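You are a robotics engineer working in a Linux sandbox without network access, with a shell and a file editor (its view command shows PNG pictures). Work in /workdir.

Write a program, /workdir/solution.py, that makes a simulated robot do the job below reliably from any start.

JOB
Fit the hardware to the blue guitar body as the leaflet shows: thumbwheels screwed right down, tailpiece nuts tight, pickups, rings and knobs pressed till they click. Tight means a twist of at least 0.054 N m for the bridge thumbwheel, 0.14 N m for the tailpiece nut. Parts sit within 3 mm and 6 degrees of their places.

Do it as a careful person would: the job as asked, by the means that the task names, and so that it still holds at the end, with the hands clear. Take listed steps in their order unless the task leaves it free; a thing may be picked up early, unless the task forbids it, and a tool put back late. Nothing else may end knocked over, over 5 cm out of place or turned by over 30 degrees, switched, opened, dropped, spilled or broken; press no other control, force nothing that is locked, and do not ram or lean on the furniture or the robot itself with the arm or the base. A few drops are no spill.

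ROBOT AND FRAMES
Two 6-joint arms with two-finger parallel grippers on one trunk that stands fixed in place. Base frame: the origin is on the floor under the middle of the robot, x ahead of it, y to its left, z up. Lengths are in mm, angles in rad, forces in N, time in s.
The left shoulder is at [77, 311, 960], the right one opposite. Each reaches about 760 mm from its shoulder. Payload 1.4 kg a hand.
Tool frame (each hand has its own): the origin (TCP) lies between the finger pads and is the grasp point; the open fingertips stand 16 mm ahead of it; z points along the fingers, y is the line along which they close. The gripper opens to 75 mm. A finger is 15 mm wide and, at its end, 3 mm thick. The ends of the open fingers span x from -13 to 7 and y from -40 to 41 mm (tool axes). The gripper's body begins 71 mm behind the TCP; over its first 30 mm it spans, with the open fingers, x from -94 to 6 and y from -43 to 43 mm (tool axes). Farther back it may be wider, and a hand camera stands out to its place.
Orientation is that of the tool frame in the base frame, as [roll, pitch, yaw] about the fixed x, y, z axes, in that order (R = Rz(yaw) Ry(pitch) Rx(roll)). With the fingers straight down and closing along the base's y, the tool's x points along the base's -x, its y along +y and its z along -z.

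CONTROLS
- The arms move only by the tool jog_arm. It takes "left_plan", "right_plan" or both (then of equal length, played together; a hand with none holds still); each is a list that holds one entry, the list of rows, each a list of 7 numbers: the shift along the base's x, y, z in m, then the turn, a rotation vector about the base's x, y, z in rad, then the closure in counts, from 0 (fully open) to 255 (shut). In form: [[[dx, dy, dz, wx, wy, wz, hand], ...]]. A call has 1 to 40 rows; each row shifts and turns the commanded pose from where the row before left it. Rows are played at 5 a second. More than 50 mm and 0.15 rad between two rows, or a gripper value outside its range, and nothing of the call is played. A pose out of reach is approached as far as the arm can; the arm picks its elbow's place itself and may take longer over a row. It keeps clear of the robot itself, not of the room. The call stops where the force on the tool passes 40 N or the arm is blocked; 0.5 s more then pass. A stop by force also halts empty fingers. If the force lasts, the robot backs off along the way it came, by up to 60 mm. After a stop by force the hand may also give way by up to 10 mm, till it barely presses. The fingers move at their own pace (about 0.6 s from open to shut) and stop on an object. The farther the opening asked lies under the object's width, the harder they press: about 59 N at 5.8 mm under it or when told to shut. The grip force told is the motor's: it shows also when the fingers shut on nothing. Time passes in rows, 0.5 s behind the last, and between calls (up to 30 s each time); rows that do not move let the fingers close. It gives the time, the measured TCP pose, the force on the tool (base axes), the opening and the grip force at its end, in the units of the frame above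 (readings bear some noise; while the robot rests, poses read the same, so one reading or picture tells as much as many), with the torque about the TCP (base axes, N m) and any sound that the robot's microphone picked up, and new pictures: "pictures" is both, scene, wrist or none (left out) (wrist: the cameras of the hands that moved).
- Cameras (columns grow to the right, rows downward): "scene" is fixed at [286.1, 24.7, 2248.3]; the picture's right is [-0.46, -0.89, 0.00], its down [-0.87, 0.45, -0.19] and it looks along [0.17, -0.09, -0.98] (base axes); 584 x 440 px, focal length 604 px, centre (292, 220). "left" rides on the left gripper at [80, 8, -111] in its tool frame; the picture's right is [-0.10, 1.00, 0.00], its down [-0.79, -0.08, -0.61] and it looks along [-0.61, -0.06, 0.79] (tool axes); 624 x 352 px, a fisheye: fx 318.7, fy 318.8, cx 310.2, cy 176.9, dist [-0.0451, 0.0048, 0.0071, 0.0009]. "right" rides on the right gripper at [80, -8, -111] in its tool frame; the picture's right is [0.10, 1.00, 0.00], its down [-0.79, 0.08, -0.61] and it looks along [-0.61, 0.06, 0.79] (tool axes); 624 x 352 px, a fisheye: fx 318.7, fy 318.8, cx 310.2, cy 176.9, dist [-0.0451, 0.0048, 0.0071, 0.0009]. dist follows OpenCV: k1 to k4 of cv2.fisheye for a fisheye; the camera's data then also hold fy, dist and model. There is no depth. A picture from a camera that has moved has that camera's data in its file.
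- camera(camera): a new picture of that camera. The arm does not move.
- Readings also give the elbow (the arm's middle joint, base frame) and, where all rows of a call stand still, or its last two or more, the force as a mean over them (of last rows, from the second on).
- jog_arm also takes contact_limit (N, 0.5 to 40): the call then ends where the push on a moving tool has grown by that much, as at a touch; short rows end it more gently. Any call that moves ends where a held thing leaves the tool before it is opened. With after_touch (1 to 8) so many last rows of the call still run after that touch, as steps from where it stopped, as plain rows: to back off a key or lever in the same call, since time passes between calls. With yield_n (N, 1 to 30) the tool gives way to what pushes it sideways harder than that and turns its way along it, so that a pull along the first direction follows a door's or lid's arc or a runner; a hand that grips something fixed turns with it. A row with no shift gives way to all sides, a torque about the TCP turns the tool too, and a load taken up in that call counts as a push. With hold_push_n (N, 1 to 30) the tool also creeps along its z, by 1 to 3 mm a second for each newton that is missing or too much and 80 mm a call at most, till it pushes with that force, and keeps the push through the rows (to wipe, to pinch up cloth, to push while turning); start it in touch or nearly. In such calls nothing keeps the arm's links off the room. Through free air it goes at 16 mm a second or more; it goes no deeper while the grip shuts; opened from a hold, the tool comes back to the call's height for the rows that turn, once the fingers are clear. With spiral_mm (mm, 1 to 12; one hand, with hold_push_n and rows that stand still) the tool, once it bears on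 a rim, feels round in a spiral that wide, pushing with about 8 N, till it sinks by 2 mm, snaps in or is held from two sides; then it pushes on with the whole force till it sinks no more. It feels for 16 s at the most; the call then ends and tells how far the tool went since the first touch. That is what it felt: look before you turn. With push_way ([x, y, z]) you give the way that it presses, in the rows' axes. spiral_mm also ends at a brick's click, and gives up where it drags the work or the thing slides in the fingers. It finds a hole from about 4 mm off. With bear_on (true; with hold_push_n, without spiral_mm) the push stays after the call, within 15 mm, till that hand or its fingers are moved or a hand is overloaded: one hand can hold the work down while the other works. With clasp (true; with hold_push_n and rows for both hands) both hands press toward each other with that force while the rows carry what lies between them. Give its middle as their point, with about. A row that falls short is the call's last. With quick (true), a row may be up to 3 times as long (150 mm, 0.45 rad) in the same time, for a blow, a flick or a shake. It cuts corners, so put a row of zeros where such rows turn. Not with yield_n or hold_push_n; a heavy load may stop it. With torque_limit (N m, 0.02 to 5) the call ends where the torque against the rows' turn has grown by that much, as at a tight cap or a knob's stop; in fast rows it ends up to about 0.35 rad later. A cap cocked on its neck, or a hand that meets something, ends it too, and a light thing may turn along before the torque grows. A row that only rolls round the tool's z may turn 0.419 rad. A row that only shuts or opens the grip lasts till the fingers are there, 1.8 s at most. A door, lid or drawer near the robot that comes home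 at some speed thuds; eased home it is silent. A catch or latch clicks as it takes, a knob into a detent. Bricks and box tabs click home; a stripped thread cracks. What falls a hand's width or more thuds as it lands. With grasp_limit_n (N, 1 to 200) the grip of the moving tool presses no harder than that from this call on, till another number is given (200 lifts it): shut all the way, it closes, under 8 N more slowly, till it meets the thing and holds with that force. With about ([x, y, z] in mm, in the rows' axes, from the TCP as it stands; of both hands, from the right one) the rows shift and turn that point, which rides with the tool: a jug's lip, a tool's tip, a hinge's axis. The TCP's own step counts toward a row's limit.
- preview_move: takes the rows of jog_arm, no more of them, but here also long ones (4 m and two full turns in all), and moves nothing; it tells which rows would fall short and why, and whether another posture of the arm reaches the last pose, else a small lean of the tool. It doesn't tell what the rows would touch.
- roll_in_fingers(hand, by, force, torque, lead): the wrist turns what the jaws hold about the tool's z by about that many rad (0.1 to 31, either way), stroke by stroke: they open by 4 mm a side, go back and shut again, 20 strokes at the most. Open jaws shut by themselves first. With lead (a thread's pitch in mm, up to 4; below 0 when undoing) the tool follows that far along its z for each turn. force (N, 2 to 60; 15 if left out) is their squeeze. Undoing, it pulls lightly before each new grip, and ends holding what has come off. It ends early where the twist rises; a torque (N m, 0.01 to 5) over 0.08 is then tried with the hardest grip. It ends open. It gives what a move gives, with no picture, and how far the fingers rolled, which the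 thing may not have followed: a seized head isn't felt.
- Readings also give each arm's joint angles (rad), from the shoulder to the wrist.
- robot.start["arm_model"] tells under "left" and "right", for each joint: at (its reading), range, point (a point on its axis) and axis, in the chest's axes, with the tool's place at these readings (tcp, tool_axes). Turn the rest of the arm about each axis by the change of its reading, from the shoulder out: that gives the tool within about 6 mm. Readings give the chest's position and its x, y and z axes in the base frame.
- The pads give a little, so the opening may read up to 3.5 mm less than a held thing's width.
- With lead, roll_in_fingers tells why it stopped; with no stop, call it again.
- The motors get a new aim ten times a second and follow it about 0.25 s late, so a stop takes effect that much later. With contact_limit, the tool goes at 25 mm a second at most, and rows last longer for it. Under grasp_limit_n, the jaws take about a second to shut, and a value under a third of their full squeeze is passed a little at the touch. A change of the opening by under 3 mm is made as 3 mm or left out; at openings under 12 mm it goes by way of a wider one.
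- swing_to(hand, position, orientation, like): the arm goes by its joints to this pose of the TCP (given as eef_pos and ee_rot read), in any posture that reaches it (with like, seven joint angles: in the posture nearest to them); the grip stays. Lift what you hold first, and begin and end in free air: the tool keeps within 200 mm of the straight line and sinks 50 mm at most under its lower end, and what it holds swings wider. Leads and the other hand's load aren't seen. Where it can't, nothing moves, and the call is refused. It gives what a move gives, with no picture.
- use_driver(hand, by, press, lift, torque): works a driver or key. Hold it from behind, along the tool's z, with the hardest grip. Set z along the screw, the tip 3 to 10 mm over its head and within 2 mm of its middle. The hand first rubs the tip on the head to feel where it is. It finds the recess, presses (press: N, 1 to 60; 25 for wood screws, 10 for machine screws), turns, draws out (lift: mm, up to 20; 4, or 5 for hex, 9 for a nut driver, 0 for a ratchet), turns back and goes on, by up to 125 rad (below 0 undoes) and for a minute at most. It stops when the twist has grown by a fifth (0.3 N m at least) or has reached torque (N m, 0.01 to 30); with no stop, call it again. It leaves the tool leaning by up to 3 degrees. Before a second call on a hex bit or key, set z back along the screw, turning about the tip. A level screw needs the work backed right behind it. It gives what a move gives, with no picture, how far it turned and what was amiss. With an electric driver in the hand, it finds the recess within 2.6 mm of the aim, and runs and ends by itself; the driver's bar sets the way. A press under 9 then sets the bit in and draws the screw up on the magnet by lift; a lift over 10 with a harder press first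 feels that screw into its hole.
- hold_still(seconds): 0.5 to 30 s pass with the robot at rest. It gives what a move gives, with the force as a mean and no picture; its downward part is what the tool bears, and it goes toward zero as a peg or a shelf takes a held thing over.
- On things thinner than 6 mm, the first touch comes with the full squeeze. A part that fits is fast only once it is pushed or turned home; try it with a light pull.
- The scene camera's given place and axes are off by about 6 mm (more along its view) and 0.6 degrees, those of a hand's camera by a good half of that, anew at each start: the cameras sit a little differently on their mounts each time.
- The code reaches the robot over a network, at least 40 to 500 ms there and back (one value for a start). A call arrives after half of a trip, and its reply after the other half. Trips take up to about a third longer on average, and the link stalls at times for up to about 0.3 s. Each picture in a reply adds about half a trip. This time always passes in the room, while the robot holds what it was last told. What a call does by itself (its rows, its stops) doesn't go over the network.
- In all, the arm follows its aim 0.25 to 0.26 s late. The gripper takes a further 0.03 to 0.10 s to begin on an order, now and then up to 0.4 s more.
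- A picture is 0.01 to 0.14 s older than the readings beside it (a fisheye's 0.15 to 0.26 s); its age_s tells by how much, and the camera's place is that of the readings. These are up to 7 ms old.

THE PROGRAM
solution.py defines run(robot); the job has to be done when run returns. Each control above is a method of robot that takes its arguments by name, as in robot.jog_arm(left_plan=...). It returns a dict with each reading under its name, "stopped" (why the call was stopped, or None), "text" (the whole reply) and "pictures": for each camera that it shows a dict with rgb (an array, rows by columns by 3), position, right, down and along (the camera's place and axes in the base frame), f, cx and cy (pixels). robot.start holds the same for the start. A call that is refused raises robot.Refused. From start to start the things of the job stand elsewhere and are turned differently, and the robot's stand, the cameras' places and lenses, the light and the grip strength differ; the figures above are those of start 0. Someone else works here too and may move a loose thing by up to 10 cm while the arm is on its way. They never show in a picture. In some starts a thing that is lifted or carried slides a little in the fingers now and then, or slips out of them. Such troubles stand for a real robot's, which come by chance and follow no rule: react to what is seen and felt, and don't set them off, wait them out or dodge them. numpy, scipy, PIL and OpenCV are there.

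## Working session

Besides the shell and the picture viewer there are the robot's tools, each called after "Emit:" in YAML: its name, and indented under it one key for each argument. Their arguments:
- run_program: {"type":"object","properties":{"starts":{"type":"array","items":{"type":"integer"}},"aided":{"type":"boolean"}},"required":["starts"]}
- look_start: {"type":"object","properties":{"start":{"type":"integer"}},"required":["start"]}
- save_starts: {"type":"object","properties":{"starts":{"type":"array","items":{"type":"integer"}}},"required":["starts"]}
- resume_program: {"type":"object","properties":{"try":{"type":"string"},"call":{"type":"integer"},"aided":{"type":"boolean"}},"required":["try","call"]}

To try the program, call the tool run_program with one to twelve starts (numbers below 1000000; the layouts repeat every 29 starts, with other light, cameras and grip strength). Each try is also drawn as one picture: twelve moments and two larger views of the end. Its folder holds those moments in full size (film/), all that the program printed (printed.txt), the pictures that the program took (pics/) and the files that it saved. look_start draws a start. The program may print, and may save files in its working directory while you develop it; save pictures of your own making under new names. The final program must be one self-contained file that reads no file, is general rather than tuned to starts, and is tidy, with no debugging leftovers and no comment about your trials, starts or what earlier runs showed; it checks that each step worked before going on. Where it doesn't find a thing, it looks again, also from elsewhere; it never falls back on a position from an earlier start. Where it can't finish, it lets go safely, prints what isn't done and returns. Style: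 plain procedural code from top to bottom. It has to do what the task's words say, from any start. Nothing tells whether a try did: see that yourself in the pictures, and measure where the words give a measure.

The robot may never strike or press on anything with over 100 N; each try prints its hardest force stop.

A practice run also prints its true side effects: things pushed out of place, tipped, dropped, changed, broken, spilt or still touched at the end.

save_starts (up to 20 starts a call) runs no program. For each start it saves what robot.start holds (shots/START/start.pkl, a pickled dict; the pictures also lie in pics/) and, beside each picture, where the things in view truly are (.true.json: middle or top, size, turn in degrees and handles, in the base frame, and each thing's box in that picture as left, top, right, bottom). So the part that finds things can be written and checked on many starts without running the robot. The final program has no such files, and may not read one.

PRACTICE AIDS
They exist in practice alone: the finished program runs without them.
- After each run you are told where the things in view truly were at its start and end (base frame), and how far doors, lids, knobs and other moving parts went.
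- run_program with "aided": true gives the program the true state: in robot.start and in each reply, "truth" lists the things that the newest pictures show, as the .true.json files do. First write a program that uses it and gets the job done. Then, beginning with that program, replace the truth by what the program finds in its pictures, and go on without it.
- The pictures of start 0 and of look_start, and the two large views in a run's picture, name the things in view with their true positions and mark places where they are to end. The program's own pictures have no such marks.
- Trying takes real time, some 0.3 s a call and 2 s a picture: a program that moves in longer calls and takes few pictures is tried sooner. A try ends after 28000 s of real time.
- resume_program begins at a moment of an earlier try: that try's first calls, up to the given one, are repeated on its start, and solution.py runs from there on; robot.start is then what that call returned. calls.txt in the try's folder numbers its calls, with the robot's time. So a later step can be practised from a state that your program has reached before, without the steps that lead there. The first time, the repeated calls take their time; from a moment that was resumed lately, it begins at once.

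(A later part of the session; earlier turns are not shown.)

```bash
cd /workdir; cat src/h_fit.py src/i_job.py; cat ex14.py dev.py build.py
```

```text
# ---------------------------------------------------------------- taking a part

def see_part(arm, slip=0.2):
    """Tracks the part in work, which may have slid. Gives its share of matched edges."""
    free = np.array([1, 0.05, 1, 0.002, 0.04, 0.002]) if arm['held'] else np.array([1, 1, 0, 0, 0, 0.01])
    share = seek(arm, arm['world']['part'], [(free * slip, 4), (free * (slip + 3), 16)], 0.42)
    snap(arm, 'part %.2f' % share)  # dbg
    return share


def holds(arm):
    return arm['held'] is not None and abs(arm['width'] + 0.8 - KINDS[arm['held']['kind']]['width']) < 2.2


def placing_yaw(arm, kind, place):
    toward = azimuth(arm, on_body(arm['world'], place))
    return toward if is_round(kind) else toward + wrapped(heading(arm['world']['body']['pose']) - toward, np.pi)


def grasps_for(arm, part, place):
    """The hand's yaw, lean and roll that serve both to take the part and to fit it, the best first."""
    kind, foot = KINDS[part['kind']], part['pose'][:3, 3]
    heights = np.array([kind['rest'], kind['mouth'] + 25]) + kind['tip']
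    lowest = least_lean(arm, on_body(arm['world'], place), heights, placing_yaw(arm, part['kind'], place))
    toward, grasps = azimuth(arm, foot), []
    yaws = np.arange(-90, 91, 30) * DEG if is_round(part['kind']) else heading(part['pose']) + np.array([0, np.pi])
    for yaw in wrapped(yaws) if lowest is not None else []:
        for roll in np.arange(0, 25, 5) * DEG * np.sign(toward - yaw):
            lean = least_lean(arm, foot, (kind['tip'], kind['tip'] + 45), yaw, lowest, roll)
            if lean is not None:
                cost = lean + 4 * abs(roll) + 0.2 * abs(yaw - toward) + 1.5 * crowding(part, yaw)
                grasps.append((cost, yaw, lean, roll))
                break
    return [grasp[1:] for grasp in sorted(grasps)]


def take(arm, part, yaw, lean, roll):
    """Picks the part up. Tells whether it is in the hand."""
    world, kind = arm['world'], KINDS[part['kind']]

    def grasp(height):
        turn = yaw if is_round(part['kind']) else yaw + wrapped(heading(part['pose']) - yaw, np.pi)
        tip = max(kind['tip'], part['floor'] + 1.5 - part['pose'][2, 3])
        return pinch_pose(part['pose'][:3, 3], tip + height, turn, lean, roll)

    arm['grip'] = closure(kind['width'] + 24)
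    for height in (45, kind['top'] - kind['tip'] + 10):
        move(arm, grasp(height))
        look(arm)
        if not see_part(arm):
            return False
        print('   Z', part['pose'][:3, 3], part['floor'], tr(arm, part['kind']))  # dbg
    arm['grip'] = closure(kind['width'] + 12)
    settle(arm, grasp(height - 3), (2, 1.2, 3))
    if settle(arm, grasp(0), (1.5, 1.2, 1.2))[2] < -2.5:
        print('BLOCKED')  # dbg
        return False
    look(arm)
    see_part(arm)
    set_jaws(arm, 0, grasp_limit_n=45)
    T = inverse(tool(arm)) @ part['pose']
    print('grip', arm['width'], u6(untwist(T))[:3])  # dbg
    up = unit(T[:3, 2] * (1, 0, 1))
    T[:3, :3], T[1, 3] = np.c_[np.cross((0, 1, 0), up), (0, 1, 0), up], 0
    part['pose'], part['taken'], arm['held'] = T, tool(arm), part
    reset_spread(world, part, (0.8, 0.2, 0.5, 0.004, 0.01, 0.004))
    if not holds(arm):
        return False
    see_part(arm)
    move(arm, shifted(tool(arm), 25 * UP), stride=8)
    rise(arm)
    return holds(arm)


def let_go(arm):
    """Eases the arm, opens the fingers a little and draws them up."""
    move(arm, tool(arm))
    set_jaws(arm, max(arm['width'] + 11, 20))
    arm['held'] = arm['world']['part'] = None
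    move(arm, shifted(tool(arm), 35 * UP))


def put_back(arm):
    """Sets the held part down where it was taken; one from a peg goes on a bare spot of the body instead."""
    part, taken = arm['held'], arm['held']['taken']
    if 'peg' in KINDS[part['kind']]:
        taken = shifted(taken, on_body(arm['world'], BARE_SPOT) - carry(taken, part['pose'][:3, 3]))
    rise(arm)
    move(arm, shifted(taken, (tool(arm)[2, 3] - taken[2, 3]) * UP), shifted(taken, 12 * UP))
    settle(arm, taken, (1.5, 1.5, 1))
    let_go(arm)


# ---------------------------------------------------------------- fitting a part

def aim(arm, seat, offset):
    """The tool's pose that holds the part at this offset from a pose on the body."""
    return arm['world']['body']['pose'] @ seat @ pose(offset) @ inverse(arm['held']['pose'])


def off_seat(arm, seat):
    return untwist(inverse(arm['world']['body']['pose'] @ seat) @ tool(arm) @ arm['held']['pose'])


def thread_on(arm, place):
    """Sets the held part over its pins or into its hole by touching down, and feeling about if it stays on top."""
    world, kind, hitches = arm['world'], KINDS[arm['held']['kind']], arm['hitches']
    mouth, deep = kind['mouth'], max(kind['mouth'] - 6, (kind['mouth'] + kind['rest']) / 2 + 0.7)
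    yaw = placing_yaw(arm, arm['held']['kind'], place)
    seat = pose(place, (yaw - heading(world['body']['pose'])) * UP)
    forward = np.array([np.cos(yaw), np.sin(yaw), 0])

    def all_well():
        tipped = np.cross(arm['held']['pose'][:3, 2], arm['held']['taken'][2, :3])[1]
        return holds(arm) and abs(tipped) < 15 * DEG and arm['hitches'] == hitches

    if not all_well() or not go_and_look(arm, lambda: aim(arm, seat, (0, 0, max(mouth + 22, 32)))):
        return False
    see_part(arm, 1)
    ahead = 0.0
    for attempt, sideways in enumerate((0, 0, 0.8, -0.8, 0, 1.5, -1.5, 0.4, -0.4, 2.2, -2.2, 0)):
        if all_well():
            glide(arm, aim(arm, seat, (0, sideways, mouth + 7)))
            look(arm)
            see_part(arm)
        if not all_well():
            print('NOT WELL', holds(arm), arm['hitches'] - hitches)  # dbg
            return False
        settle(arm, aim(arm, seat, (ahead, sideways, mouth + 4.5)), (1.0, 0.6, 2.0))
        print('before', u6(off_seat(arm, seat)))  # dbg
        down = (mouth - 3 - off_seat(arm, seat)[2]) * UP
        touch, bear = loaded(arm, down, 0 * UP), loaded(arm, down, -4 * UP)
        play(arm, line(arm['command'], touch, 3) + line(touch, bear, 4))
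        print('touch', u6(off_seat(arm, seat)))  # dbg
        landed = off_seat(arm, seat)
        if landed[2] > deep:
            ahead = np.clip(ahead - 0.7 * landed[0], -4, 4)
            stops = [shifted(bear, -np.sign(landed[0]) * along * forward) for along in (0, 8, -6, 0)]
            play(arm, [command for start, end in zip(stops, stops[1:]) for command in line(start, end, 1.5)])
        look(arm)
        see_part(arm, 0.5)
        print('peck', u6(off_seat(arm, seat)), u6(untwist(arm['held']['pose'])), tr(arm))  # dbg
        if off_seat(arm, seat)[2] < deep and np.hypot(*off_seat(arm, seat)[:2]) < 4 and holds(arm):
            print('ON', attempt)  # dbg
            for _ in range(2):
                if off_seat(arm, seat)[2] > kind['rest'] + 2:
                    play(arm, line(arm['command'], command_for(arm, aim(arm, seat, kind['rest'] * UP), -4 * UP), 4))
            print('down', u6(off_seat(arm, seat)))  # dbg
            return True
        play(arm, line(arm['command'], command_for(arm, tool(arm)), 8))
    return False


def sits_at(arm, kind, place, height):
    """Whether the part is seen level at this place and height. None if no view, from any side, shows it."""
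    world, yaw, verdict = arm['world'], placing_yaw(arm, kind, place), None
    seat = pose(place + height * UP)
    for turn in (None, 0, 0.5, -0.5):
        if turn is not None:
            tip = KINDS[kind]['top'] + 25
            lean = least_lean(arm, on_body(world, seat[:3, 3]), [tip], yaw + turn)
            arm['grip'] = closure(75)
            if lean is None or not go_and_look(arm, lambda: pinch_pose(on_body(world, seat[:3, 3]), tip, yaw + turn, lean)):
                continue
        look(arm)
        part = new_part(world, kind, world['body']['pose'] @ seat)
        reset_spread(world, part, (0.6, 0.6, 1.5, 0.005, 0.02, 0.01))
        share = track(arm, part, 8, 0.55)
        off = untwist(inverse(world['body']['pose'] @ seat) @ part['pose'])
        print('SEATED', kind, turn, round(share, 2), u6(off), tr(arm, kind))  # dbg
        snap(arm, 'seated %.2f' % share)  # dbg
        world['part'] = None
        if share and np.hypot(*off[:2]) < 2.5 and -2 < off[2] < 2.5 and np.hypot(*off[3:5]) < 3 * DEG:
            return True
        verdict = False if share else verdict
    return verdict


def stroke_plan(arm, pin, tip):
    """The lean and the half sweep of the longest stroke that the hand can make about an upright pin."""
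    toward = azimuth(arm, pin)
    for half in np.arange(1.8, 0.2, -0.15):
        leans = [least_lean(arm, pin, (tip, tip + 15), toward + side * half) for side in (1, -1)]
        if None not in leans and max(leans) <= (1.85 - half) * 0.5:
            if all(within_reach(arm, pinch_pose(pin, tip, toward + share * half, max(leans))) for share in (-1, 0, 1)):
                return toward, max(leans), half
    return None


def screw_down(arm, kind, place):
    """Turns the part clockwise, stroke by stroke, till two grips in a row have met more than the twist asked.

    The hand springs back at such a stop, so each is followed by a last push forward.
    """
    world, kind = arm['world'], KINDS[kind]
    tip, opening = max(kind['tip'] - 1, -0.5), kind['width'] + 12
    plan = stroke_plan(arm, on_body(world, place), kind['rest'] + tip)
    if plan is None:
        return False
    toward, lean, half = plan
    print('PLAN', lean / DEG, half)  # dbg
    turned, firm, arm['grip'] = 0.0, 0, closure(opening)

    def grasp(share, lift=0.0):
        height = max(kind['rest'] - kind['pitch'] * turned / (2 * np.pi), kind['home'])
        return pinch_pose(on_body(world, place), height + tip + lift, toward + share * half, lean)

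    def sweep(start, end):
        return [command_for(arm, grasp(share)) for share in np.linspace(start, end, int(abs(end - start) * half / 0.135) + 2)[1:]]

    if not go_and_look(arm, lambda: grasp(1, 28)):
        return False
    while turned < 2 * np.pi * (kind['rest'] - kind['home']) / kind['pitch'] + 16:
        settle(arm, grasp(1), (1.8, 1.8, 1.3), 4)
        set_jaws(arm, 0, grasp_limit_n=kind['squeeze'])
        if abs(arm['width'] + 0.8 - kind['width']) > 2.2:
            print('NO GRIP', arm['width'])  # dbg
            return False
        reply = play(arm, sweep(1, -1), torque_limit=max(0.15, kind['twist'] + 0.01))
        share = wrapped(heading(tool(arm)) + np.pi - toward) / half
        turned += max((1 - share) * half, 0.3)
        print('STROKE', arm['width'], 'turned %.2f' % (turned / 6.283), reply['left_moment'], reply['left_contact_force'], reply['time'])  # dbg
        firm = firm + 1 if 'torque' in (reply['stopped'] or '') else 0
        if firm:
            play(arm, line(arm['command'], arm['command'] @ pose(turn=2.8 * kind['twist'] * UP), 10))
            print('TIGHT', arm['reply']['left_moment'], tr(arm, again=True))  # dbg
        set_jaws(arm, opening)
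        if firm == 2:
            return True
        play(arm, [command_for(arm, grasp(share))] + sweep(share, 1))
    return False


def bear_down(arm, gap):
    """Crosses a gap downward and presses harder and harder, till a click or as hard as the soft joints allow."""
    world, clicks = arm['world'], arm['world']['clicks']
    most = min(30, 0.178 / np.abs(jacobian(arm, arm['q'])[1][2] / 1000 / STIFFNESS).max())
    commands = [loaded(arm, -gap * UP, -share * most * UP) for share in (0, 0.4, 0.6, 0.8, 1)]
    play(arm, line(arm['command'], commands[0], 3))
    for command in commands[1:]:
        reply = play(arm, line(arm['command'], command, 6) + [command])
        print('PUSH', round(most), push_on(arm), tool(arm)[:3, 3], world['clicks'])  # dbg
        if world['clicks'] > clicks or reply['stopped'] or push_on(arm) < 5:
            break
    if not reply['stopped'] and push_on(arm) > 5:
        play(arm, line(arm['command'], commands[0], 12))
    arm['synced'] = False


def press_on(arm, kind, place):
    """Presses on the part's middle with the fingertips; for a ring they straddle the pickup."""
    world, spot = arm['world'], place + (KINDS[kind]['rest'] + KINDS[kind]['top']) * UP
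    yaw = placing_yaw(arm, kind, place)
    lean = least_lean(arm, on_body(world, spot), (0, 20), yaw, 14 * DEG)

    def touch(height):
        return hand_pose(on_body(world, spot + height * UP), yaw, lean) @ pose((-5.3, 0, -16))

    arm['grip'] = closure(KINDS[kind]['straddle'])
    if lean is not None and go_and_look(arm, lambda: touch(22)):
        gap = 6 - settle(arm, touch(4), (1.5, 0.8, 2))[2]
        bear_down(arm, gap)
        arm['grip'] = closure(50)
        move(arm, shifted(tool(arm), 40 * UP))


# ---------------------------------------------------------------- the job

# The leaflet's steps: the part, its place on the body, and the pins or cavity that it hides.
STEPS = [('tailpiece', STUDS.mean(0), STUDS), ('thumbwheel', POSTS[0], []), ('thumbwheel', POSTS[1], []),
         ('bridge', POSTS.mean(0), POSTS), ('nut', STUDS[0], []), ('nut', STUDS[1], []),
         ('black pickup', BRIDGE_CAVITY, [BRIDGE_CAVITY]), ('silver pickup', NECK_CAVITY, [NECK_CAVITY]),
         ('ring', BRIDGE_CAVITY, []), ('ring', NECK_CAVITY, []),
         ('black knob', POTS[0], [POTS[0]]), ('black knob', POTS[1], [POTS[1]]),
         ('gold knob', POTS[2], [POTS[2]]), ('gold knob', POTS[3], [POTS[3]])]
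PULL = np.array([-185.0, 0, 0])


def get_ready(world):
    """Finds the body, learns both arms' errors, and draws the body to where upright fingers reach it."""
    left, right, body = world['left'], world['right'], world['body']
    park(right)
    park(left)
    calibrate_camera(left)
    if not find_body(left) or not (learn_arm(left) or learn_arm(left)):
        return False
    park(left)
    calibrate_camera(right)
    if not (learn_arm(right) or find_body(right) and learn_arm(right)):
        return False
    park(right)
    world['middle'], goal = body['pose'][1, 3], body['pose'][:3, 3] + PULL
    print('BODY', u6(untwist(body['pose'])))  # dbg
    for _ in range(6):
        way = (goal - body['pose'][:3, 3]) * (1, 1, 0)
        if way[0] > -25:
            return True
        pull_body(left, way / np.ceil(np.linalg.norm(way) / 85))
        print('pull', u6(untwist(body['pose'])))  # dbg
    return False


def set_on(arm, kind, place, hides):
    """Fetches a part and sets it loosely on its seat. One that doesn't go on is put back and taken anew."""
    body = arm['world']['body']
    for attempt in range(8):
        part = find_part(arm, kind, attempt)
        if part is None:
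            return False
        grasps = grasps_for(arm, part, place)
        print('FETCH', kind, np.array(grasps[:2]).ravel() / DEG)  # dbg
        if not grasps or not take(arm, part, *grasps[attempt // 2 % len(grasps)]):
            print('TAKE FAILED', arm['width'])  # dbg
            let_go(arm)
            continue
        on = thread_on(arm, place)
        if not on and holds(arm):
            print('PUT BACK')  # dbg
            put_back(arm)
            continue
        let_go(arm)
        if on or sits_at(arm, kind, place, KINDS[kind]['rest']):
            body['covered'] += list(hides)
            return True
        print('LOST IT')  # dbg
    return False


def fit(arm, kind, place, hides):
    """Does one step of the leaflet and tells whether it is seen, felt or heard to be done."""
    world, clicks = arm['world'], arm['world']['clicks']
    if not set_on(arm, kind, place, hides):
        return False
    for _ in range(3):
        fast = True
        if 'twist' in KINDS[kind]:
            fast = screw_down(arm, kind, place)
            let_go(arm)
        elif 'straddle' in KINDS[kind] and world['clicks'] == clicks:
            press_on(arm, kind, place)
            fast = world['clicks'] > clicks
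        if fast and sits_at(arm, kind, place, KINDS[kind]['home']) is not False:
            world['fitted'].append(place)
            return True
        rise(arm)
    return False


def clear_away(arm):
    if holds(arm):
        put_back(arm)
    elif tool(arm)[2, 3] < 855:
        let_go(arm)
    park(arm)


def run(robot):
    world, done = new_world(robot), 0
    arm = world['left']
    try:
        for kind, place, hides in STEPS if get_ready(world) else []:
            if arm is not world[KINDS[kind]['hand']]:
                park(arm)
                arm = world[KINDS[kind]['hand']]
            if not fit(arm, kind, place, hides):
                break
            done += 1
    except robot.Refused as refusal:
        print('The robot refused a move:', refusal)
        arm.update(command=read_pose(arm['reply'], arm['hand']), synced=False)
    clear_away(arm)
    print('Not done: ' + ', '.join(step[0] for step in STEPS[done:]) if STEPS[done:] else 'All parts are fitted.')
def steps(world,first,last=14):
    arm=world['left']
    for n,(kind,place,hides) in list(enumerate(STEPS))[first:last]:
        if arm is not world[KINDS[kind]['hand']]: park(arm);arm=world[KINDS[kind]['hand']]
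        try: r=fit(arm,kind,place,hides)
        except world['robot'].Refused as e: r='REFUSED %s'%e;print(_tb.format_exc());arm.update(command=read_pose(arm['reply'],arm['hand']),synced=False)
        print('DONE',n,kind,PICS[0],r,arm['reply']['time'])
        if r is not True: _print('FAILED',n,kind,r);clear_away(arm)
        checkpoint(world,'s%d'%n)
    clear_away(arm)
def run(robot):
    try:
        for t in robot.start.get('truth',[]): TRUTH.setdefault(t['name'],[]).append(t)
        world=new_world(Proxy(robot));print('READY',get_ready(world));set_gauge(world);checkpoint(world,'near')
        steps(world,0)
    except Exception: _tb.print_exc();print(_tb.format_exc())
    finally: finish()
import pickle as _pk, base64 as _b64, zlib as _zl, traceback as _tb
np.set_printoptions(precision=2,suppress=True,linewidth=200)
SNAPS=[];TRUTH={};NCALL=[0];SAVED=None
_take=take_reply
_LOG=open('log.txt','w');_print=print
def print(*a): _print(*a,file=_LOG,flush=True)
def take_reply(arm,reply):
    NCALL[0]+=1
    if reply['time']>CAP[0]: raise RuntimeError('time cap')
    for t in reply.get('truth',[]):
        old=TRUTH.setdefault(t['name'],[]);old[:]=[o for o in old if np.linalg.norm(np.subtract(o['centre'],t['centre']))>15]+[t]
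    ex=[l for l in reply['text'].split('\n') if not l.startswith(('stops so far','left_','right_','time','chest','left joints','right joints'))]
    if ex or reply['stopped']: print('   >>',reply['time'],reply['stopped'],ex)
    _take(arm,reply);h=arm['hand']
    print('   .',NCALL[0],reply['time'],h[0],tool(arm)[:3,3],'lead',(joints_for(arm,arm['command'],arm['q'])[0]-arm['q'])/DEG,'F',reply.get(h+'_mean force',reply[h+'_contact_force']),reply[h+'_moment'],'w',reply[h+'_width'],reply[h+'_grip_force'])
    return reply
def snap(arm,tag,**k):
    p=picture_of(arm);w=arm['world']
    q={a:b for a,b in p.items() if a not in('rgb','float','hidden')};q['png']=cv2.imencode('.png',np.uint8(p['rgb']))[1]
    SNAPS.append(dict(tag=tag,hand=arm['hand'],pic=q,tool=tool(arm),mount=arm['mount'],width=arm['width'],body=w['body']['pose'],time=arm['reply']['time'],
       part=None if w['part'] is None else dict(w['part'],edges=None),held=arm['held'] is not None,truth=getattr(w['robot'],'truth',None),**k))
def checkpoint(world,name):
    w=dict(world,robot=None)
    def strip(t): return None if t is None else {k:(v.__name__ if callable(v) else v) for k,v in t.items()}
    for h in SIDE: w[h]=dict(world[h],world=None,picture=None,held=world[h]['held'] is not None,reply={k:v for k,v in world[h]['reply'].items() if k!='pictures'})
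    w['body']=strip(w['body']);w['part']=strip(w['part'])
    _pk.dump((w,TRUTH),open(f'cp_{name}.pkl','wb'));print('CHECKPOINT',name,max(world[h]['reply']['time'] for h in SIDE))
def restore(robot):
    w,t=_pk.loads(_zl.decompress(_b64.b64decode(SAVED)));TRUTH.update(t);w['robot']=robot
    for k in('body','part'):
        if w[k]: w[k]['edges']=globals()[w[k]['edges']]
    for h in SIDE: w[h]['world']=w;w[h]['held']=w['part'] if w[h]['held'] else None
    return w
def finish():
    _pk.dump(SNAPS,open('snaps.pkl','wb'))
def u6(d): return np.array(d)*[1,1,1,57.3,57.3,57.3]
def startup(robot):
    for t in robot.start.get('truth',[]): TRUTH.setdefault(t['name'],[]).append(t)
    world=new_world(robot);park(world['right']);park(world['left'])
    for hand in('left','right'):
        arm=world[hand];calibrate_camera(arm)
        if hand=='left': print('found',find_body(arm),u6(untwist(world['body']['pose'])))
        print('learn',learn_arm(arm),u6(untwist(world['body']['pose'])));park(arm)
    return world
def from_truth(world,p):
    b=TRUTH['blue guitar body'][-1];T=pose((b['centre'][0]+.1,b['centre'][1]+1.4,BODY_Z),(b['yaw']+90)*DEG*UP)
    return carry(world['body']['pose']@inverse(T),p)
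TN={'thumbwheel':'bridge thumbwheel','nut':'tailpiece nut','gold knob':'gold volume knob','black knob':'black tone knob','tailpiece':'stop tailpiece','bridge':'saddle bridge','ring':'pickup ring','black pickup':'black bridge pickup','silver pickup':'silver neck pickup'}
class Proxy:
    def __init__(s,r): s.r=r;s.truth=[]
    def __getattr__(s,k): return getattr(s.r,k)
    def camera(s,**k):
        r=s.r.camera(**k);s.truth=r.get('truth',[]);PICS[0]+=1;return r
PICS=[0];CAP=[4000]
def tr(arm,kind=None,again=False):
    R=arm['world']['robot']
    if 'truth' not in R.start: return ''
    if again: R.camera(camera=arm['hand'])
    L=sorted([t for t in R.truth if t['name'] in TN.values() and (kind is None or t['name']==TN[kind])],key=lambda t:np.linalg.norm(t['centre']-carry(inverse(arm['world'].get('gauge',np.eye(4))),tool(arm)[:3,3])))
    return [(t['centre'],t['yaw'],t['tilt'],t['foot_top_z']) for t in L[:1]]
def set_gauge(world):
    if 'blue guitar body' in TRUTH:
        b=TRUTH['blue guitar body'][-1]
        world['gauge']=world['body']['pose']@inverse(pose((b['centre'][0]+.1,b['centre'][1]+1.4,BODY_Z),(b['yaw']+90)*DEG*UP))
import sys,pickle,numpy as np,textwrap,base64,zlib,os
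def core(parts=None):
    parts=parts or sorted(f for f in os.listdir('/workdir/src') if f.endswith('.py'))
    s=''.join(open('/workdir/src/'+f).read() for f in parts)
    if 'OUTLINE_POINTS' in s:
        M=pickle.load(open('/workdir/ba3.pkl','rb'))[0]
        t=textwrap.fill(' '.join('(%.1f,~%.1f),'%tuple(p) for p in M['out']*0.997)[:-1],112,subsequent_indent='    ').replace('~',' ')
        s=s.replace('OUTLINE_POINTS',t)
    return s
if __name__=='__main__':
    s=core();open('/workdir/lib.py','w').write(s)
    if len(sys.argv)>1:
        if sys.argv[1]!='final':
            s+='\n'+open('/workdir/dev.py').read()
            if len(sys.argv)>2: s+='\nSAVED=%r\n'%base64.b64encode(zlib.compress(open(sys.argv[2],'rb').read()))
            s+='\n'+open(sys.argv[1]).read()
        else: s=''.join(l for l in s.splitlines(True) if not l.rstrip().endswith('# dbg'))
        open('/workdir/solution.py','w').write(s)
```

```bash
cd /workdir; diff -r src_old3 src | head -400; ls runs; cat ov2.sh seg.sh
```

```text
diff -r src_old3/b_arm.py src/b_arm.py
39c39
<     """Joint angles for a pose, and by how much they miss it."""
---
>     """Joint angles for a pose, and by how much they miss it. Joints that are at their ends stay there."""
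44,45d43
<         if np.linalg.norm(miss) < 0.01:
<             break
46a45,48
>         J = J * np.where(change > 0, q < arm['range'][1], q > arm['range'][0])
>         change = np.linalg.solve(J.T @ J + np.eye(6), J.T @ miss)
>         if np.abs(change).max() < 2e-5:
>             break
110c112
<                width=start[hand + '_width'], synced=False)
---
>                width=start[hand + '_width'], synced=False, hitches=0)
112c114
<     arm['mount'] = inverse(arm['command']) @ stated_camera(start['pictures'][hand])
---
>     arm['mount'] = arm['stated mount'] = inverse(arm['command']) @ stated_camera(start['pictures'][hand])
129c131
<                width=reply[hand + '_width'], picture=reply.get('pictures', {}).get(hand))
---
>                width=reply[hand + '_width'], picture=None)
148,150c150,155
< def play(arm, commands, picture=False, grips=None, **options):
<     """Sends one row for each commanded pose."""
<     grips = [arm['grip']] * len(commands) if grips is None else grips
---
> def rows_needed(d, stride, turn):
>     return int(max(np.linalg.norm(d[:3]) / stride, np.linalg.norm(d[3:]) / turn)) + 1
> 
> 
> def play(arm, commands, **options):
>     """Sends the commanded poses as rows, with the arm's present grip."""
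152c157
<     for command, grip in zip(commands, grips):
---
>     for command in commands:
154,155c159,161
<         rows.append([float(v) for v in np.r_[d[:3] / 1000, d[3:]]] + [int(grip)])
<         arm.update(command=command, grip=grip)
---
>         count = rows_needed(d, 49, 0.148)
>         rows += [(np.r_[d[:3] / 1000, d[3:]] / count).tolist() + [int(arm['grip'])]] * count
>         arm['command'] = command
157d162
<         pictures = 'wrist' if picture and first + 40 >= len(rows) else 'none'
159c164
<         reply = take_reply(arm, arm['world']['robot'].jog_arm(**plan, pictures=pictures, **options))
---
>         reply = take_reply(arm, arm['world']['robot'].jog_arm(**plan, pictures='none', **options))
161c166
<             arm.update(command=read_pose(reply, arm['hand']), synced=False)
---
>             arm.update(command=read_pose(reply, arm['hand']), synced=False, hitches=arm['hitches'] + 1)
166c171
< def line(start, end, stride=35.0):
---
> def line(start, end, stride):
168c173
<     count = int(max(np.linalg.norm(d[:3]) / stride, np.linalg.norm(d[3:]) / 0.13)) + 1
---
>     count = rows_needed(d, stride, 0.13)
178,179c183,184
< def move(arm, *goals, stride=35.0, picture=False, **options):
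<     """Goes through true poses along straight lines."""
---
> def move(arm, *goals, stride=40.0):
>     """Goes through true poses along straight lines, starting and ending gently so that the arm doesn't sway."""
182,183c187,191
<         commands += line(commands[-1], command_for(arm, goal), stride)
<     return play(arm, commands[1:] + commands[-1:] * picture, picture, **options)
---
>         start = commands[-1]
>         d = step_between(start, command_for(arm, goal))
>         count = int(1.6 * rows_needed(d, stride, 0.14) + 0.5)
>         commands += [stepped(start, d * np.sin(np.pi / 2 * (k + 1) / count) ** 2) for k in range(count)]
>     return play(arm, commands[1:])
198,199c206,208
< def set_jaws(arm, opening, picture=False, **options):
<     return play(arm, [arm['command']] * 2, picture, [closure(opening)] * 2, **options)
---
> def set_jaws(arm, opening, **options):
>     arm['grip'] = closure(opening)
>     return play(arm, [arm['command']] * 2, **options)
diff -r src_old3/c_see.py src/c_see.py
16a17
> BARE_SPOT = np.array([90.0, 150.0, 4.0])
103c104
<     image = picture.setdefault('float', picture['rgb'].astype(np.float32))
---
>     image = np.asarray(picture['rgb'], np.float32)
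161,166c162,163
< def hand_shadow(arm, picture):
<     """The pixels that the fingers and their carriage hide."""
<     shapes = [[(x, y, z) for x, z in ((6, -60), (20, -100)) for y in np.linspace(-65, 65, 9)]]
<     for side in (1, -1):
<         corners = np.r_[FINGER, [(-60, 1, -55), (8, 0, -60), (8, 30, -62)]]
<         shapes.append((corners + (0, arm['width'] / 2, 0)) * (1, side, 1))
---
> def shadow(arm, picture, shapes):
>     """The pixels that convex shapes, given in the tool's frame, hide."""
169c166,167
<         cv2.fillConvexPoly(hidden, cv2.convexHull(np.int32(np.round(pixels(picture, carry(inverse(arm['mount']), shape))))), 1)
---
>         corners = np.int32(np.round(pixels(picture, carry(inverse(arm['mount']), shape))))
>         cv2.fillConvexPoly(hidden, cv2.convexHull(corners), 1)
172a171,176
> def hand_shadow(arm, picture):
>     carriage = [(x, y, z) for x, z in ((6, -60), (20, -100)) for y in np.linspace(-65, 65, 9)]
>     finger = np.r_[FINGER, [(-60, 1, -55), (8, 0, -60), (8, 30, -62)]] + (0, arm['width'] / 2, 0)
>     return shadow(arm, picture, [carriage, finger, finger * (1, -1, 1)])
> 
> 
174,178c178,190
<     """The hand camera's picture of this moment."""
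<     if arm['picture'] is None:
<         arm['picture'] = arm['world']['robot'].camera(camera=arm['hand'])['pictures'][arm['hand']]
<     if 'hidden' not in arm['picture']:
<         arm['picture']['hidden'] = hand_shadow(arm, arm['picture'])
---
>     """The hand camera's picture. Pictures are older than their readings, so the arm must have come to rest."""
>     robot, hand, patience = arm['world']['robot'], arm['hand'], 8
> 
>     def still(A, B):
>         return np.linalg.norm(A[:3, 3] - B[:3, 3]) < 0.45 or patience == 0
> 
>     while arm['picture'] is None:
>         patience, before = patience - 1, read_pose(arm['reply'], hand)
>         now = read_pose(take_reply(arm, robot.hold_still(seconds=0.5)), hand)
>         if still(before, now):
>             picture = robot.camera(camera=hand)['pictures'][hand]
>             if still(now @ arm['stated mount'], stated_camera(picture)):
>                 arm['picture'] = dict(picture, hidden=hand_shadow(arm, picture), rgb=picture['rgb'].astype(np.float32))
216a229,231
>     if arm['held'] and not held:
>         load = carry(arm['held']['pose'], part_edges(arm['held'], carry(inverse(arm['held']['pose']), arm['mount'][:3, 3]))[:, :3])
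>         picture = dict(picture, hidden=picture['hidden'] | shadow(arm, picture, [load]))
261c276
<     body = dict(edges=body_edges, slot=slice(BODY_SLOT, BODY_SLOT + 6), covered=[], fewest=80, farthest=21, pose=None)
---
>     body = dict(edges=body_edges, slot=slice(BODY_SLOT, BODY_SLOT + 6), covered=[], fewest=55, farthest=21, pose=None)
diff -r src_old3/d_body.py src/d_body.py
32c32
<     return sample(picture['rgb'].astype(np.float32), uv), in_view(picture, uv) & (points[..., 2] > 20)
---
>     return sample(np.asarray(picture['rgb'], np.float32), uv), in_view(picture, uv) & (points[..., 2] > 20)
85,86c85
<         set_jaws(arm, opening, picture=True)
<         views.append((arm['picture'], arm['width']))
---
>         views.append((picture_of(arm), arm['width']))
98c97
<         move(arm, viewpoint(arm, np.multiply(place, (1, side, 1)), target, 0.1), picture=True)
---
>         move(arm, viewpoint(arm, np.multiply(place, (1, side, 1)), target, 0.1))
115c114
<             move(arm, view, picture=True)
---
>             move(arm, view)
diff -r src_old3/f_work.py src/f_work.py
32c32
<         move(arm, shifted(aimed, max(tool(arm)[2, 3] - aimed[2, 3], 0) * UP), aimed, picture=True)
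---
>         move(arm, shifted(aimed, max(tool(arm)[2, 3] - aimed[2, 3], 0) * UP), aimed)
46c46
< def glide(arm, goal, stride=12.0, picture=False, trim=0):
---
> def glide(arm, goal, trim=0):
49,50c49
<     commands = line(arm['command'], chain(arm, q + trim + FRICTION * np.tanh((q - arm['q']) / (0.4 * DEG)))[0], stride)
<     play(arm, commands + commands[-1:] * picture, picture)
---
>     play(arm, line(arm['command'], chain(arm, q + trim + FRICTION * np.tanh((q - arm['q']) / (0.4 * DEG)))[0], 12))
89c88
<     move(arm, shifted(tool(arm), 35 * UP), picture=True)
---
>     move(arm, shifted(tool(arm), 35 * UP))
diff -r src_old3/g_find.py src/g_find.py
88c88
<         reset_spread(world, part, (4, 4, 1.2 + (foot > floor), 0.002, 0.002, 1e-4 if is_round(kind) else 0.03))
---
>         reset_spread(world, part, (4, 4, 3.5 if foot > floor else 1.2, 0.002, 0.002, 1e-4 if is_round(kind) else 0.03))
104c104
<         move(arm, poses[0], picture=True)
---
>         move(arm, poses[0])
diff -r src_old3/h_fit.py src/h_fit.py
49,50c49,50
<     for height in (55, kind['top'] - kind['tip'] + 10):
<         move(arm, grasp(height), picture=True)
---
>     for height in (45, kind['top'] - kind['tip'] + 10):
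>         move(arm, grasp(height))
61,63c61,62
<     if not see_part(arm):
<         return False
<     set_jaws(arm, 0, picture=True, grasp_limit_n=45)
---
>     see_part(arm)
>     set_jaws(arm, 0, grasp_limit_n=45)
83c82
<     move(arm, shifted(tool(arm), 35 * UP), picture=True)
---
>     move(arm, shifted(tool(arm), 35 * UP))
87,88c86,89
<     """Sets the held part down where it was taken."""
<     taken = arm['held']['taken']
---
>     """Sets the held part down where it was taken; one from a peg goes on a bare spot of the body instead."""
>     part, taken = arm['held'], arm['held']['taken']
>     if 'peg' in KINDS[part['kind']]:
>         taken = shifted(taken, on_body(arm['world'], BARE_SPOT) - carry(taken, part['pose'][:3, 3]))
108c109
<     world, kind = arm['world'], KINDS[arm['held']['kind']]
---
>     world, kind, hitches = arm['world'], KINDS[arm['held']['kind']], arm['hitches']
113c114,119
<     if not go_and_look(arm, lambda: aim(arm, seat, (0, 0, max(mouth + 22, 32)))):
---
> 
>     def all_well():
>         tipped = np.cross(arm['held']['pose'][:3, 2], arm['held']['taken'][2, :3])[1]
>         return holds(arm) and abs(tipped) < 15 * DEG and arm['hitches'] == hitches
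> 
>     if not all_well() or not go_and_look(arm, lambda: aim(arm, seat, (0, 0, max(mouth + 22, 32)))):
118,120c124,129
<         glide(arm, aim(arm, seat, (0, sideways, mouth + 7)), picture=True)
<         if not (holds(arm) and look(arm) and see_part(arm)):
<             print('NOT SEEN', holds(arm))  # dbg
---
>         if all_well():
>             glide(arm, aim(arm, seat, (0, sideways, mouth + 7)))
>             look(arm)
>             see_part(arm)
>         if not all_well():
>             print('NOT WELL', holds(arm), arm['hitches'] - hitches)  # dbg
134,135c143,144
<         seen = see_part(arm, 0.5)
<         print('peck', round(seen, 2), u6(off_seat(arm, seat)), u6(untwist(arm['held']['pose'])), tr(arm))  # dbg
---
>         see_part(arm, 0.5)
>         print('peck', u6(off_seat(arm, seat)), u6(untwist(arm['held']['pose'])), tr(arm))  # dbg
148,149c157,158
<     """Whether the part is seen level at this place and height, from where the hand is or from other sides."""
<     world, yaw = arm['world'], placing_yaw(arm, kind, place)
---
>     """Whether the part is seen level at this place and height. None if no view, from any side, shows it."""
>     world, yaw, verdict = arm['world'], placing_yaw(arm, kind, place), None
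168c177,178
<     return False
---
>         verdict = False if share else verdict
>     return verdict
183,184c193,197
<     """Turns the part clockwise, stroke by stroke, till two grips in a row have met more than the twist asked."""
<     world, hand, kind = arm['world'], arm['hand'], KINDS[kind]
---
>     """Turns the part clockwise, stroke by stroke, till two grips in a row have met more than the twist asked.
> 
>     The hand springs back at such a stop, so each is followed by a last push forward.
>     """
>     world, kind = arm['world'], KINDS[kind]
198c211
<         return [command_for(arm, grasp(share)) for share in np.linspace(start, end, int(abs(end - start) * half / 0.14) + 2)[1:]]
---
>         return [command_for(arm, grasp(share)) for share in np.linspace(start, end, int(abs(end - start) * half / 0.135) + 2)[1:]]
202c215
<     while turned < 2 * np.pi * (kind['rest'] - kind['home']) / kind['pitch'] + 12:
---
>     while turned < 2 * np.pi * (kind['rest'] - kind['home']) / kind['pitch'] + 16:
208c221
<         reply = play(arm, sweep(1, -1), torque_limit=0.14)
---
>         reply = play(arm, sweep(1, -1), torque_limit=max(0.15, kind['twist'] + 0.01))
211,219c224,228
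<         print('STROKE', arm['width'], 'turned %.2f' % (turned / 6.283), reply[hand + '_moment'], reply[hand + '_contact_force'], reply['time'])  # dbg
<         twists = [0]
<         if reply['stopped']:
<             twists = []
<             for _ in range(3):
<                 reply = play(arm, [arm['command'] @ pose(turn=0.035 * UP)] * 3)
<                 twists.append(-np.dot(reply[hand + '_moment'], tool(arm)[:3, 2]))
<             print('TIGHT', np.array(twists), reply[hand + '_moment'], tr(arm, again=True))  # dbg
<         firm = firm + 1 if np.mean(twists[-2:]) > kind['twist'] + 0.09 else 0
---
>         print('STROKE', arm['width'], 'turned %.2f' % (turned / 6.283), reply['left_moment'], reply['left_contact_force'], reply['time'])  # dbg
>         firm = firm + 1 if 'torque' in (reply['stopped'] or '') else 0
>         if firm:
>             play(arm, line(arm['command'], arm['command'] @ pose(turn=2.8 * kind['twist'] * UP), 10))
>             print('TIGHT', arm['reply']['left_moment'], tr(arm, again=True))  # dbg
223c232
<         play(arm, line(arm['command'], command_for(arm, grasp(share))) + sweep(share, 1))
---
>         play(arm, [command_for(arm, grasp(share))] + sweep(share, 1))
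235c244
<         print('PUSH', round(most), push_on(arm), tool(arm)[:3, 3], tr(arm, None, True))  # dbg
---
>         print('PUSH', round(most), push_on(arm), tool(arm)[:3, 3], world['clicks'])  # dbg
257c266
<         move(arm, shifted(tool(arm), 40 * UP), picture=True)
---
>         move(arm, shifted(tool(arm), 40 * UP))
diff -r src_old3/i_job.py src/i_job.py
57,58d56
<         if on and kind == 'ring' and place[1] > 0:  # dbg
<             set_jaws(arm, 0, grasp_limit_n=200); bear_down(arm, 1)  # dbg
60c58
<         if sits_at(arm, kind, place, KINDS[kind]['rest']) or on:
---
>         if on or sits_at(arm, kind, place, KINDS[kind]['rest']):
80c78
<         if fast and sits_at(arm, kind, place, KINDS[kind]['home']):
---
>         if fast and sits_at(arm, kind, place, KINDS[kind]['home']) is not False:
002_start1
004_start0
005_start1
006_start1
007_start1
008_start15
008_start2
008_start7
008_start8
009_start0
009_start12
009_start20
009_start24
009_start3
009_start9
010_start9
011_start9
012_start9
013_start0
013_start24
014_start0
014_start24
015_start0
015_start9
016_start0
016_start9
017_start0
018_start3
018_start9
019_start24
019_start9
020_start24
021_start0
021_start24
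021_start3
021_start9
022_start12
022_start15
022_start16
022_start23
022_start24
022_start27
022_start3
022_start7
023_start1
023_start10
023_start13
023_start15
023_start2
023_start22
023_start26
023_start27
023_start28
023_start5
023_start6
023_start8
024_start26
025_start1
025_start26
026_start22
026_start26
026_start27
026_start28
027_start1
027_start11
027_start14
027_start17
027_start18
027_start19
027_start21
027_start25
027_start26
027_start27
027_start28
027_start4
#!/bin/bash
for r in runs/$1_*; do echo "${r#runs/}: $(grep -h "LOST\|NOT WELL\|TAKE FAILED\|BLOCKED\|NO GRIP\|left the tool\|thud\|^DONE\|^ON [1-9]\|PUT BACK\|Error\|was blocked\|force on\|out of reach\|refused" $r/log.txt | awk '/^DONE/{printf "|%s%s@%d ", $2, ($(NF-1)=="True"?"":"FAIL"), $NF; next} /thud/{printf "THUD "; next} /left the tool/{printf "LEFT "; next} /was blocked/{printf "blk "; next} /force on/{printf "FORCE "; next} /out of reach/{printf "oor "; next} /TAKE FAILED/{printf "TF "; next} {printf "%s%s ", $1, $2}' | cut -c1-420)"; done
#!/bin/bash
# seg.sh RUN STEP [head] [width]
awk -v a="^DONE $(($2-1)) " -v b="^DONE $2 " -v z=$2 '(z==0&&/^READY/)||$0~a{f=1;next} f{print} $0~b{exit}' runs/$1/log.txt | grep -v "^   \. \|settle\|^CHECK" | sed 's/; the commanded.*//; s/  */ /g' | cut -c1-${4:-170} | head -${3:-30}
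```

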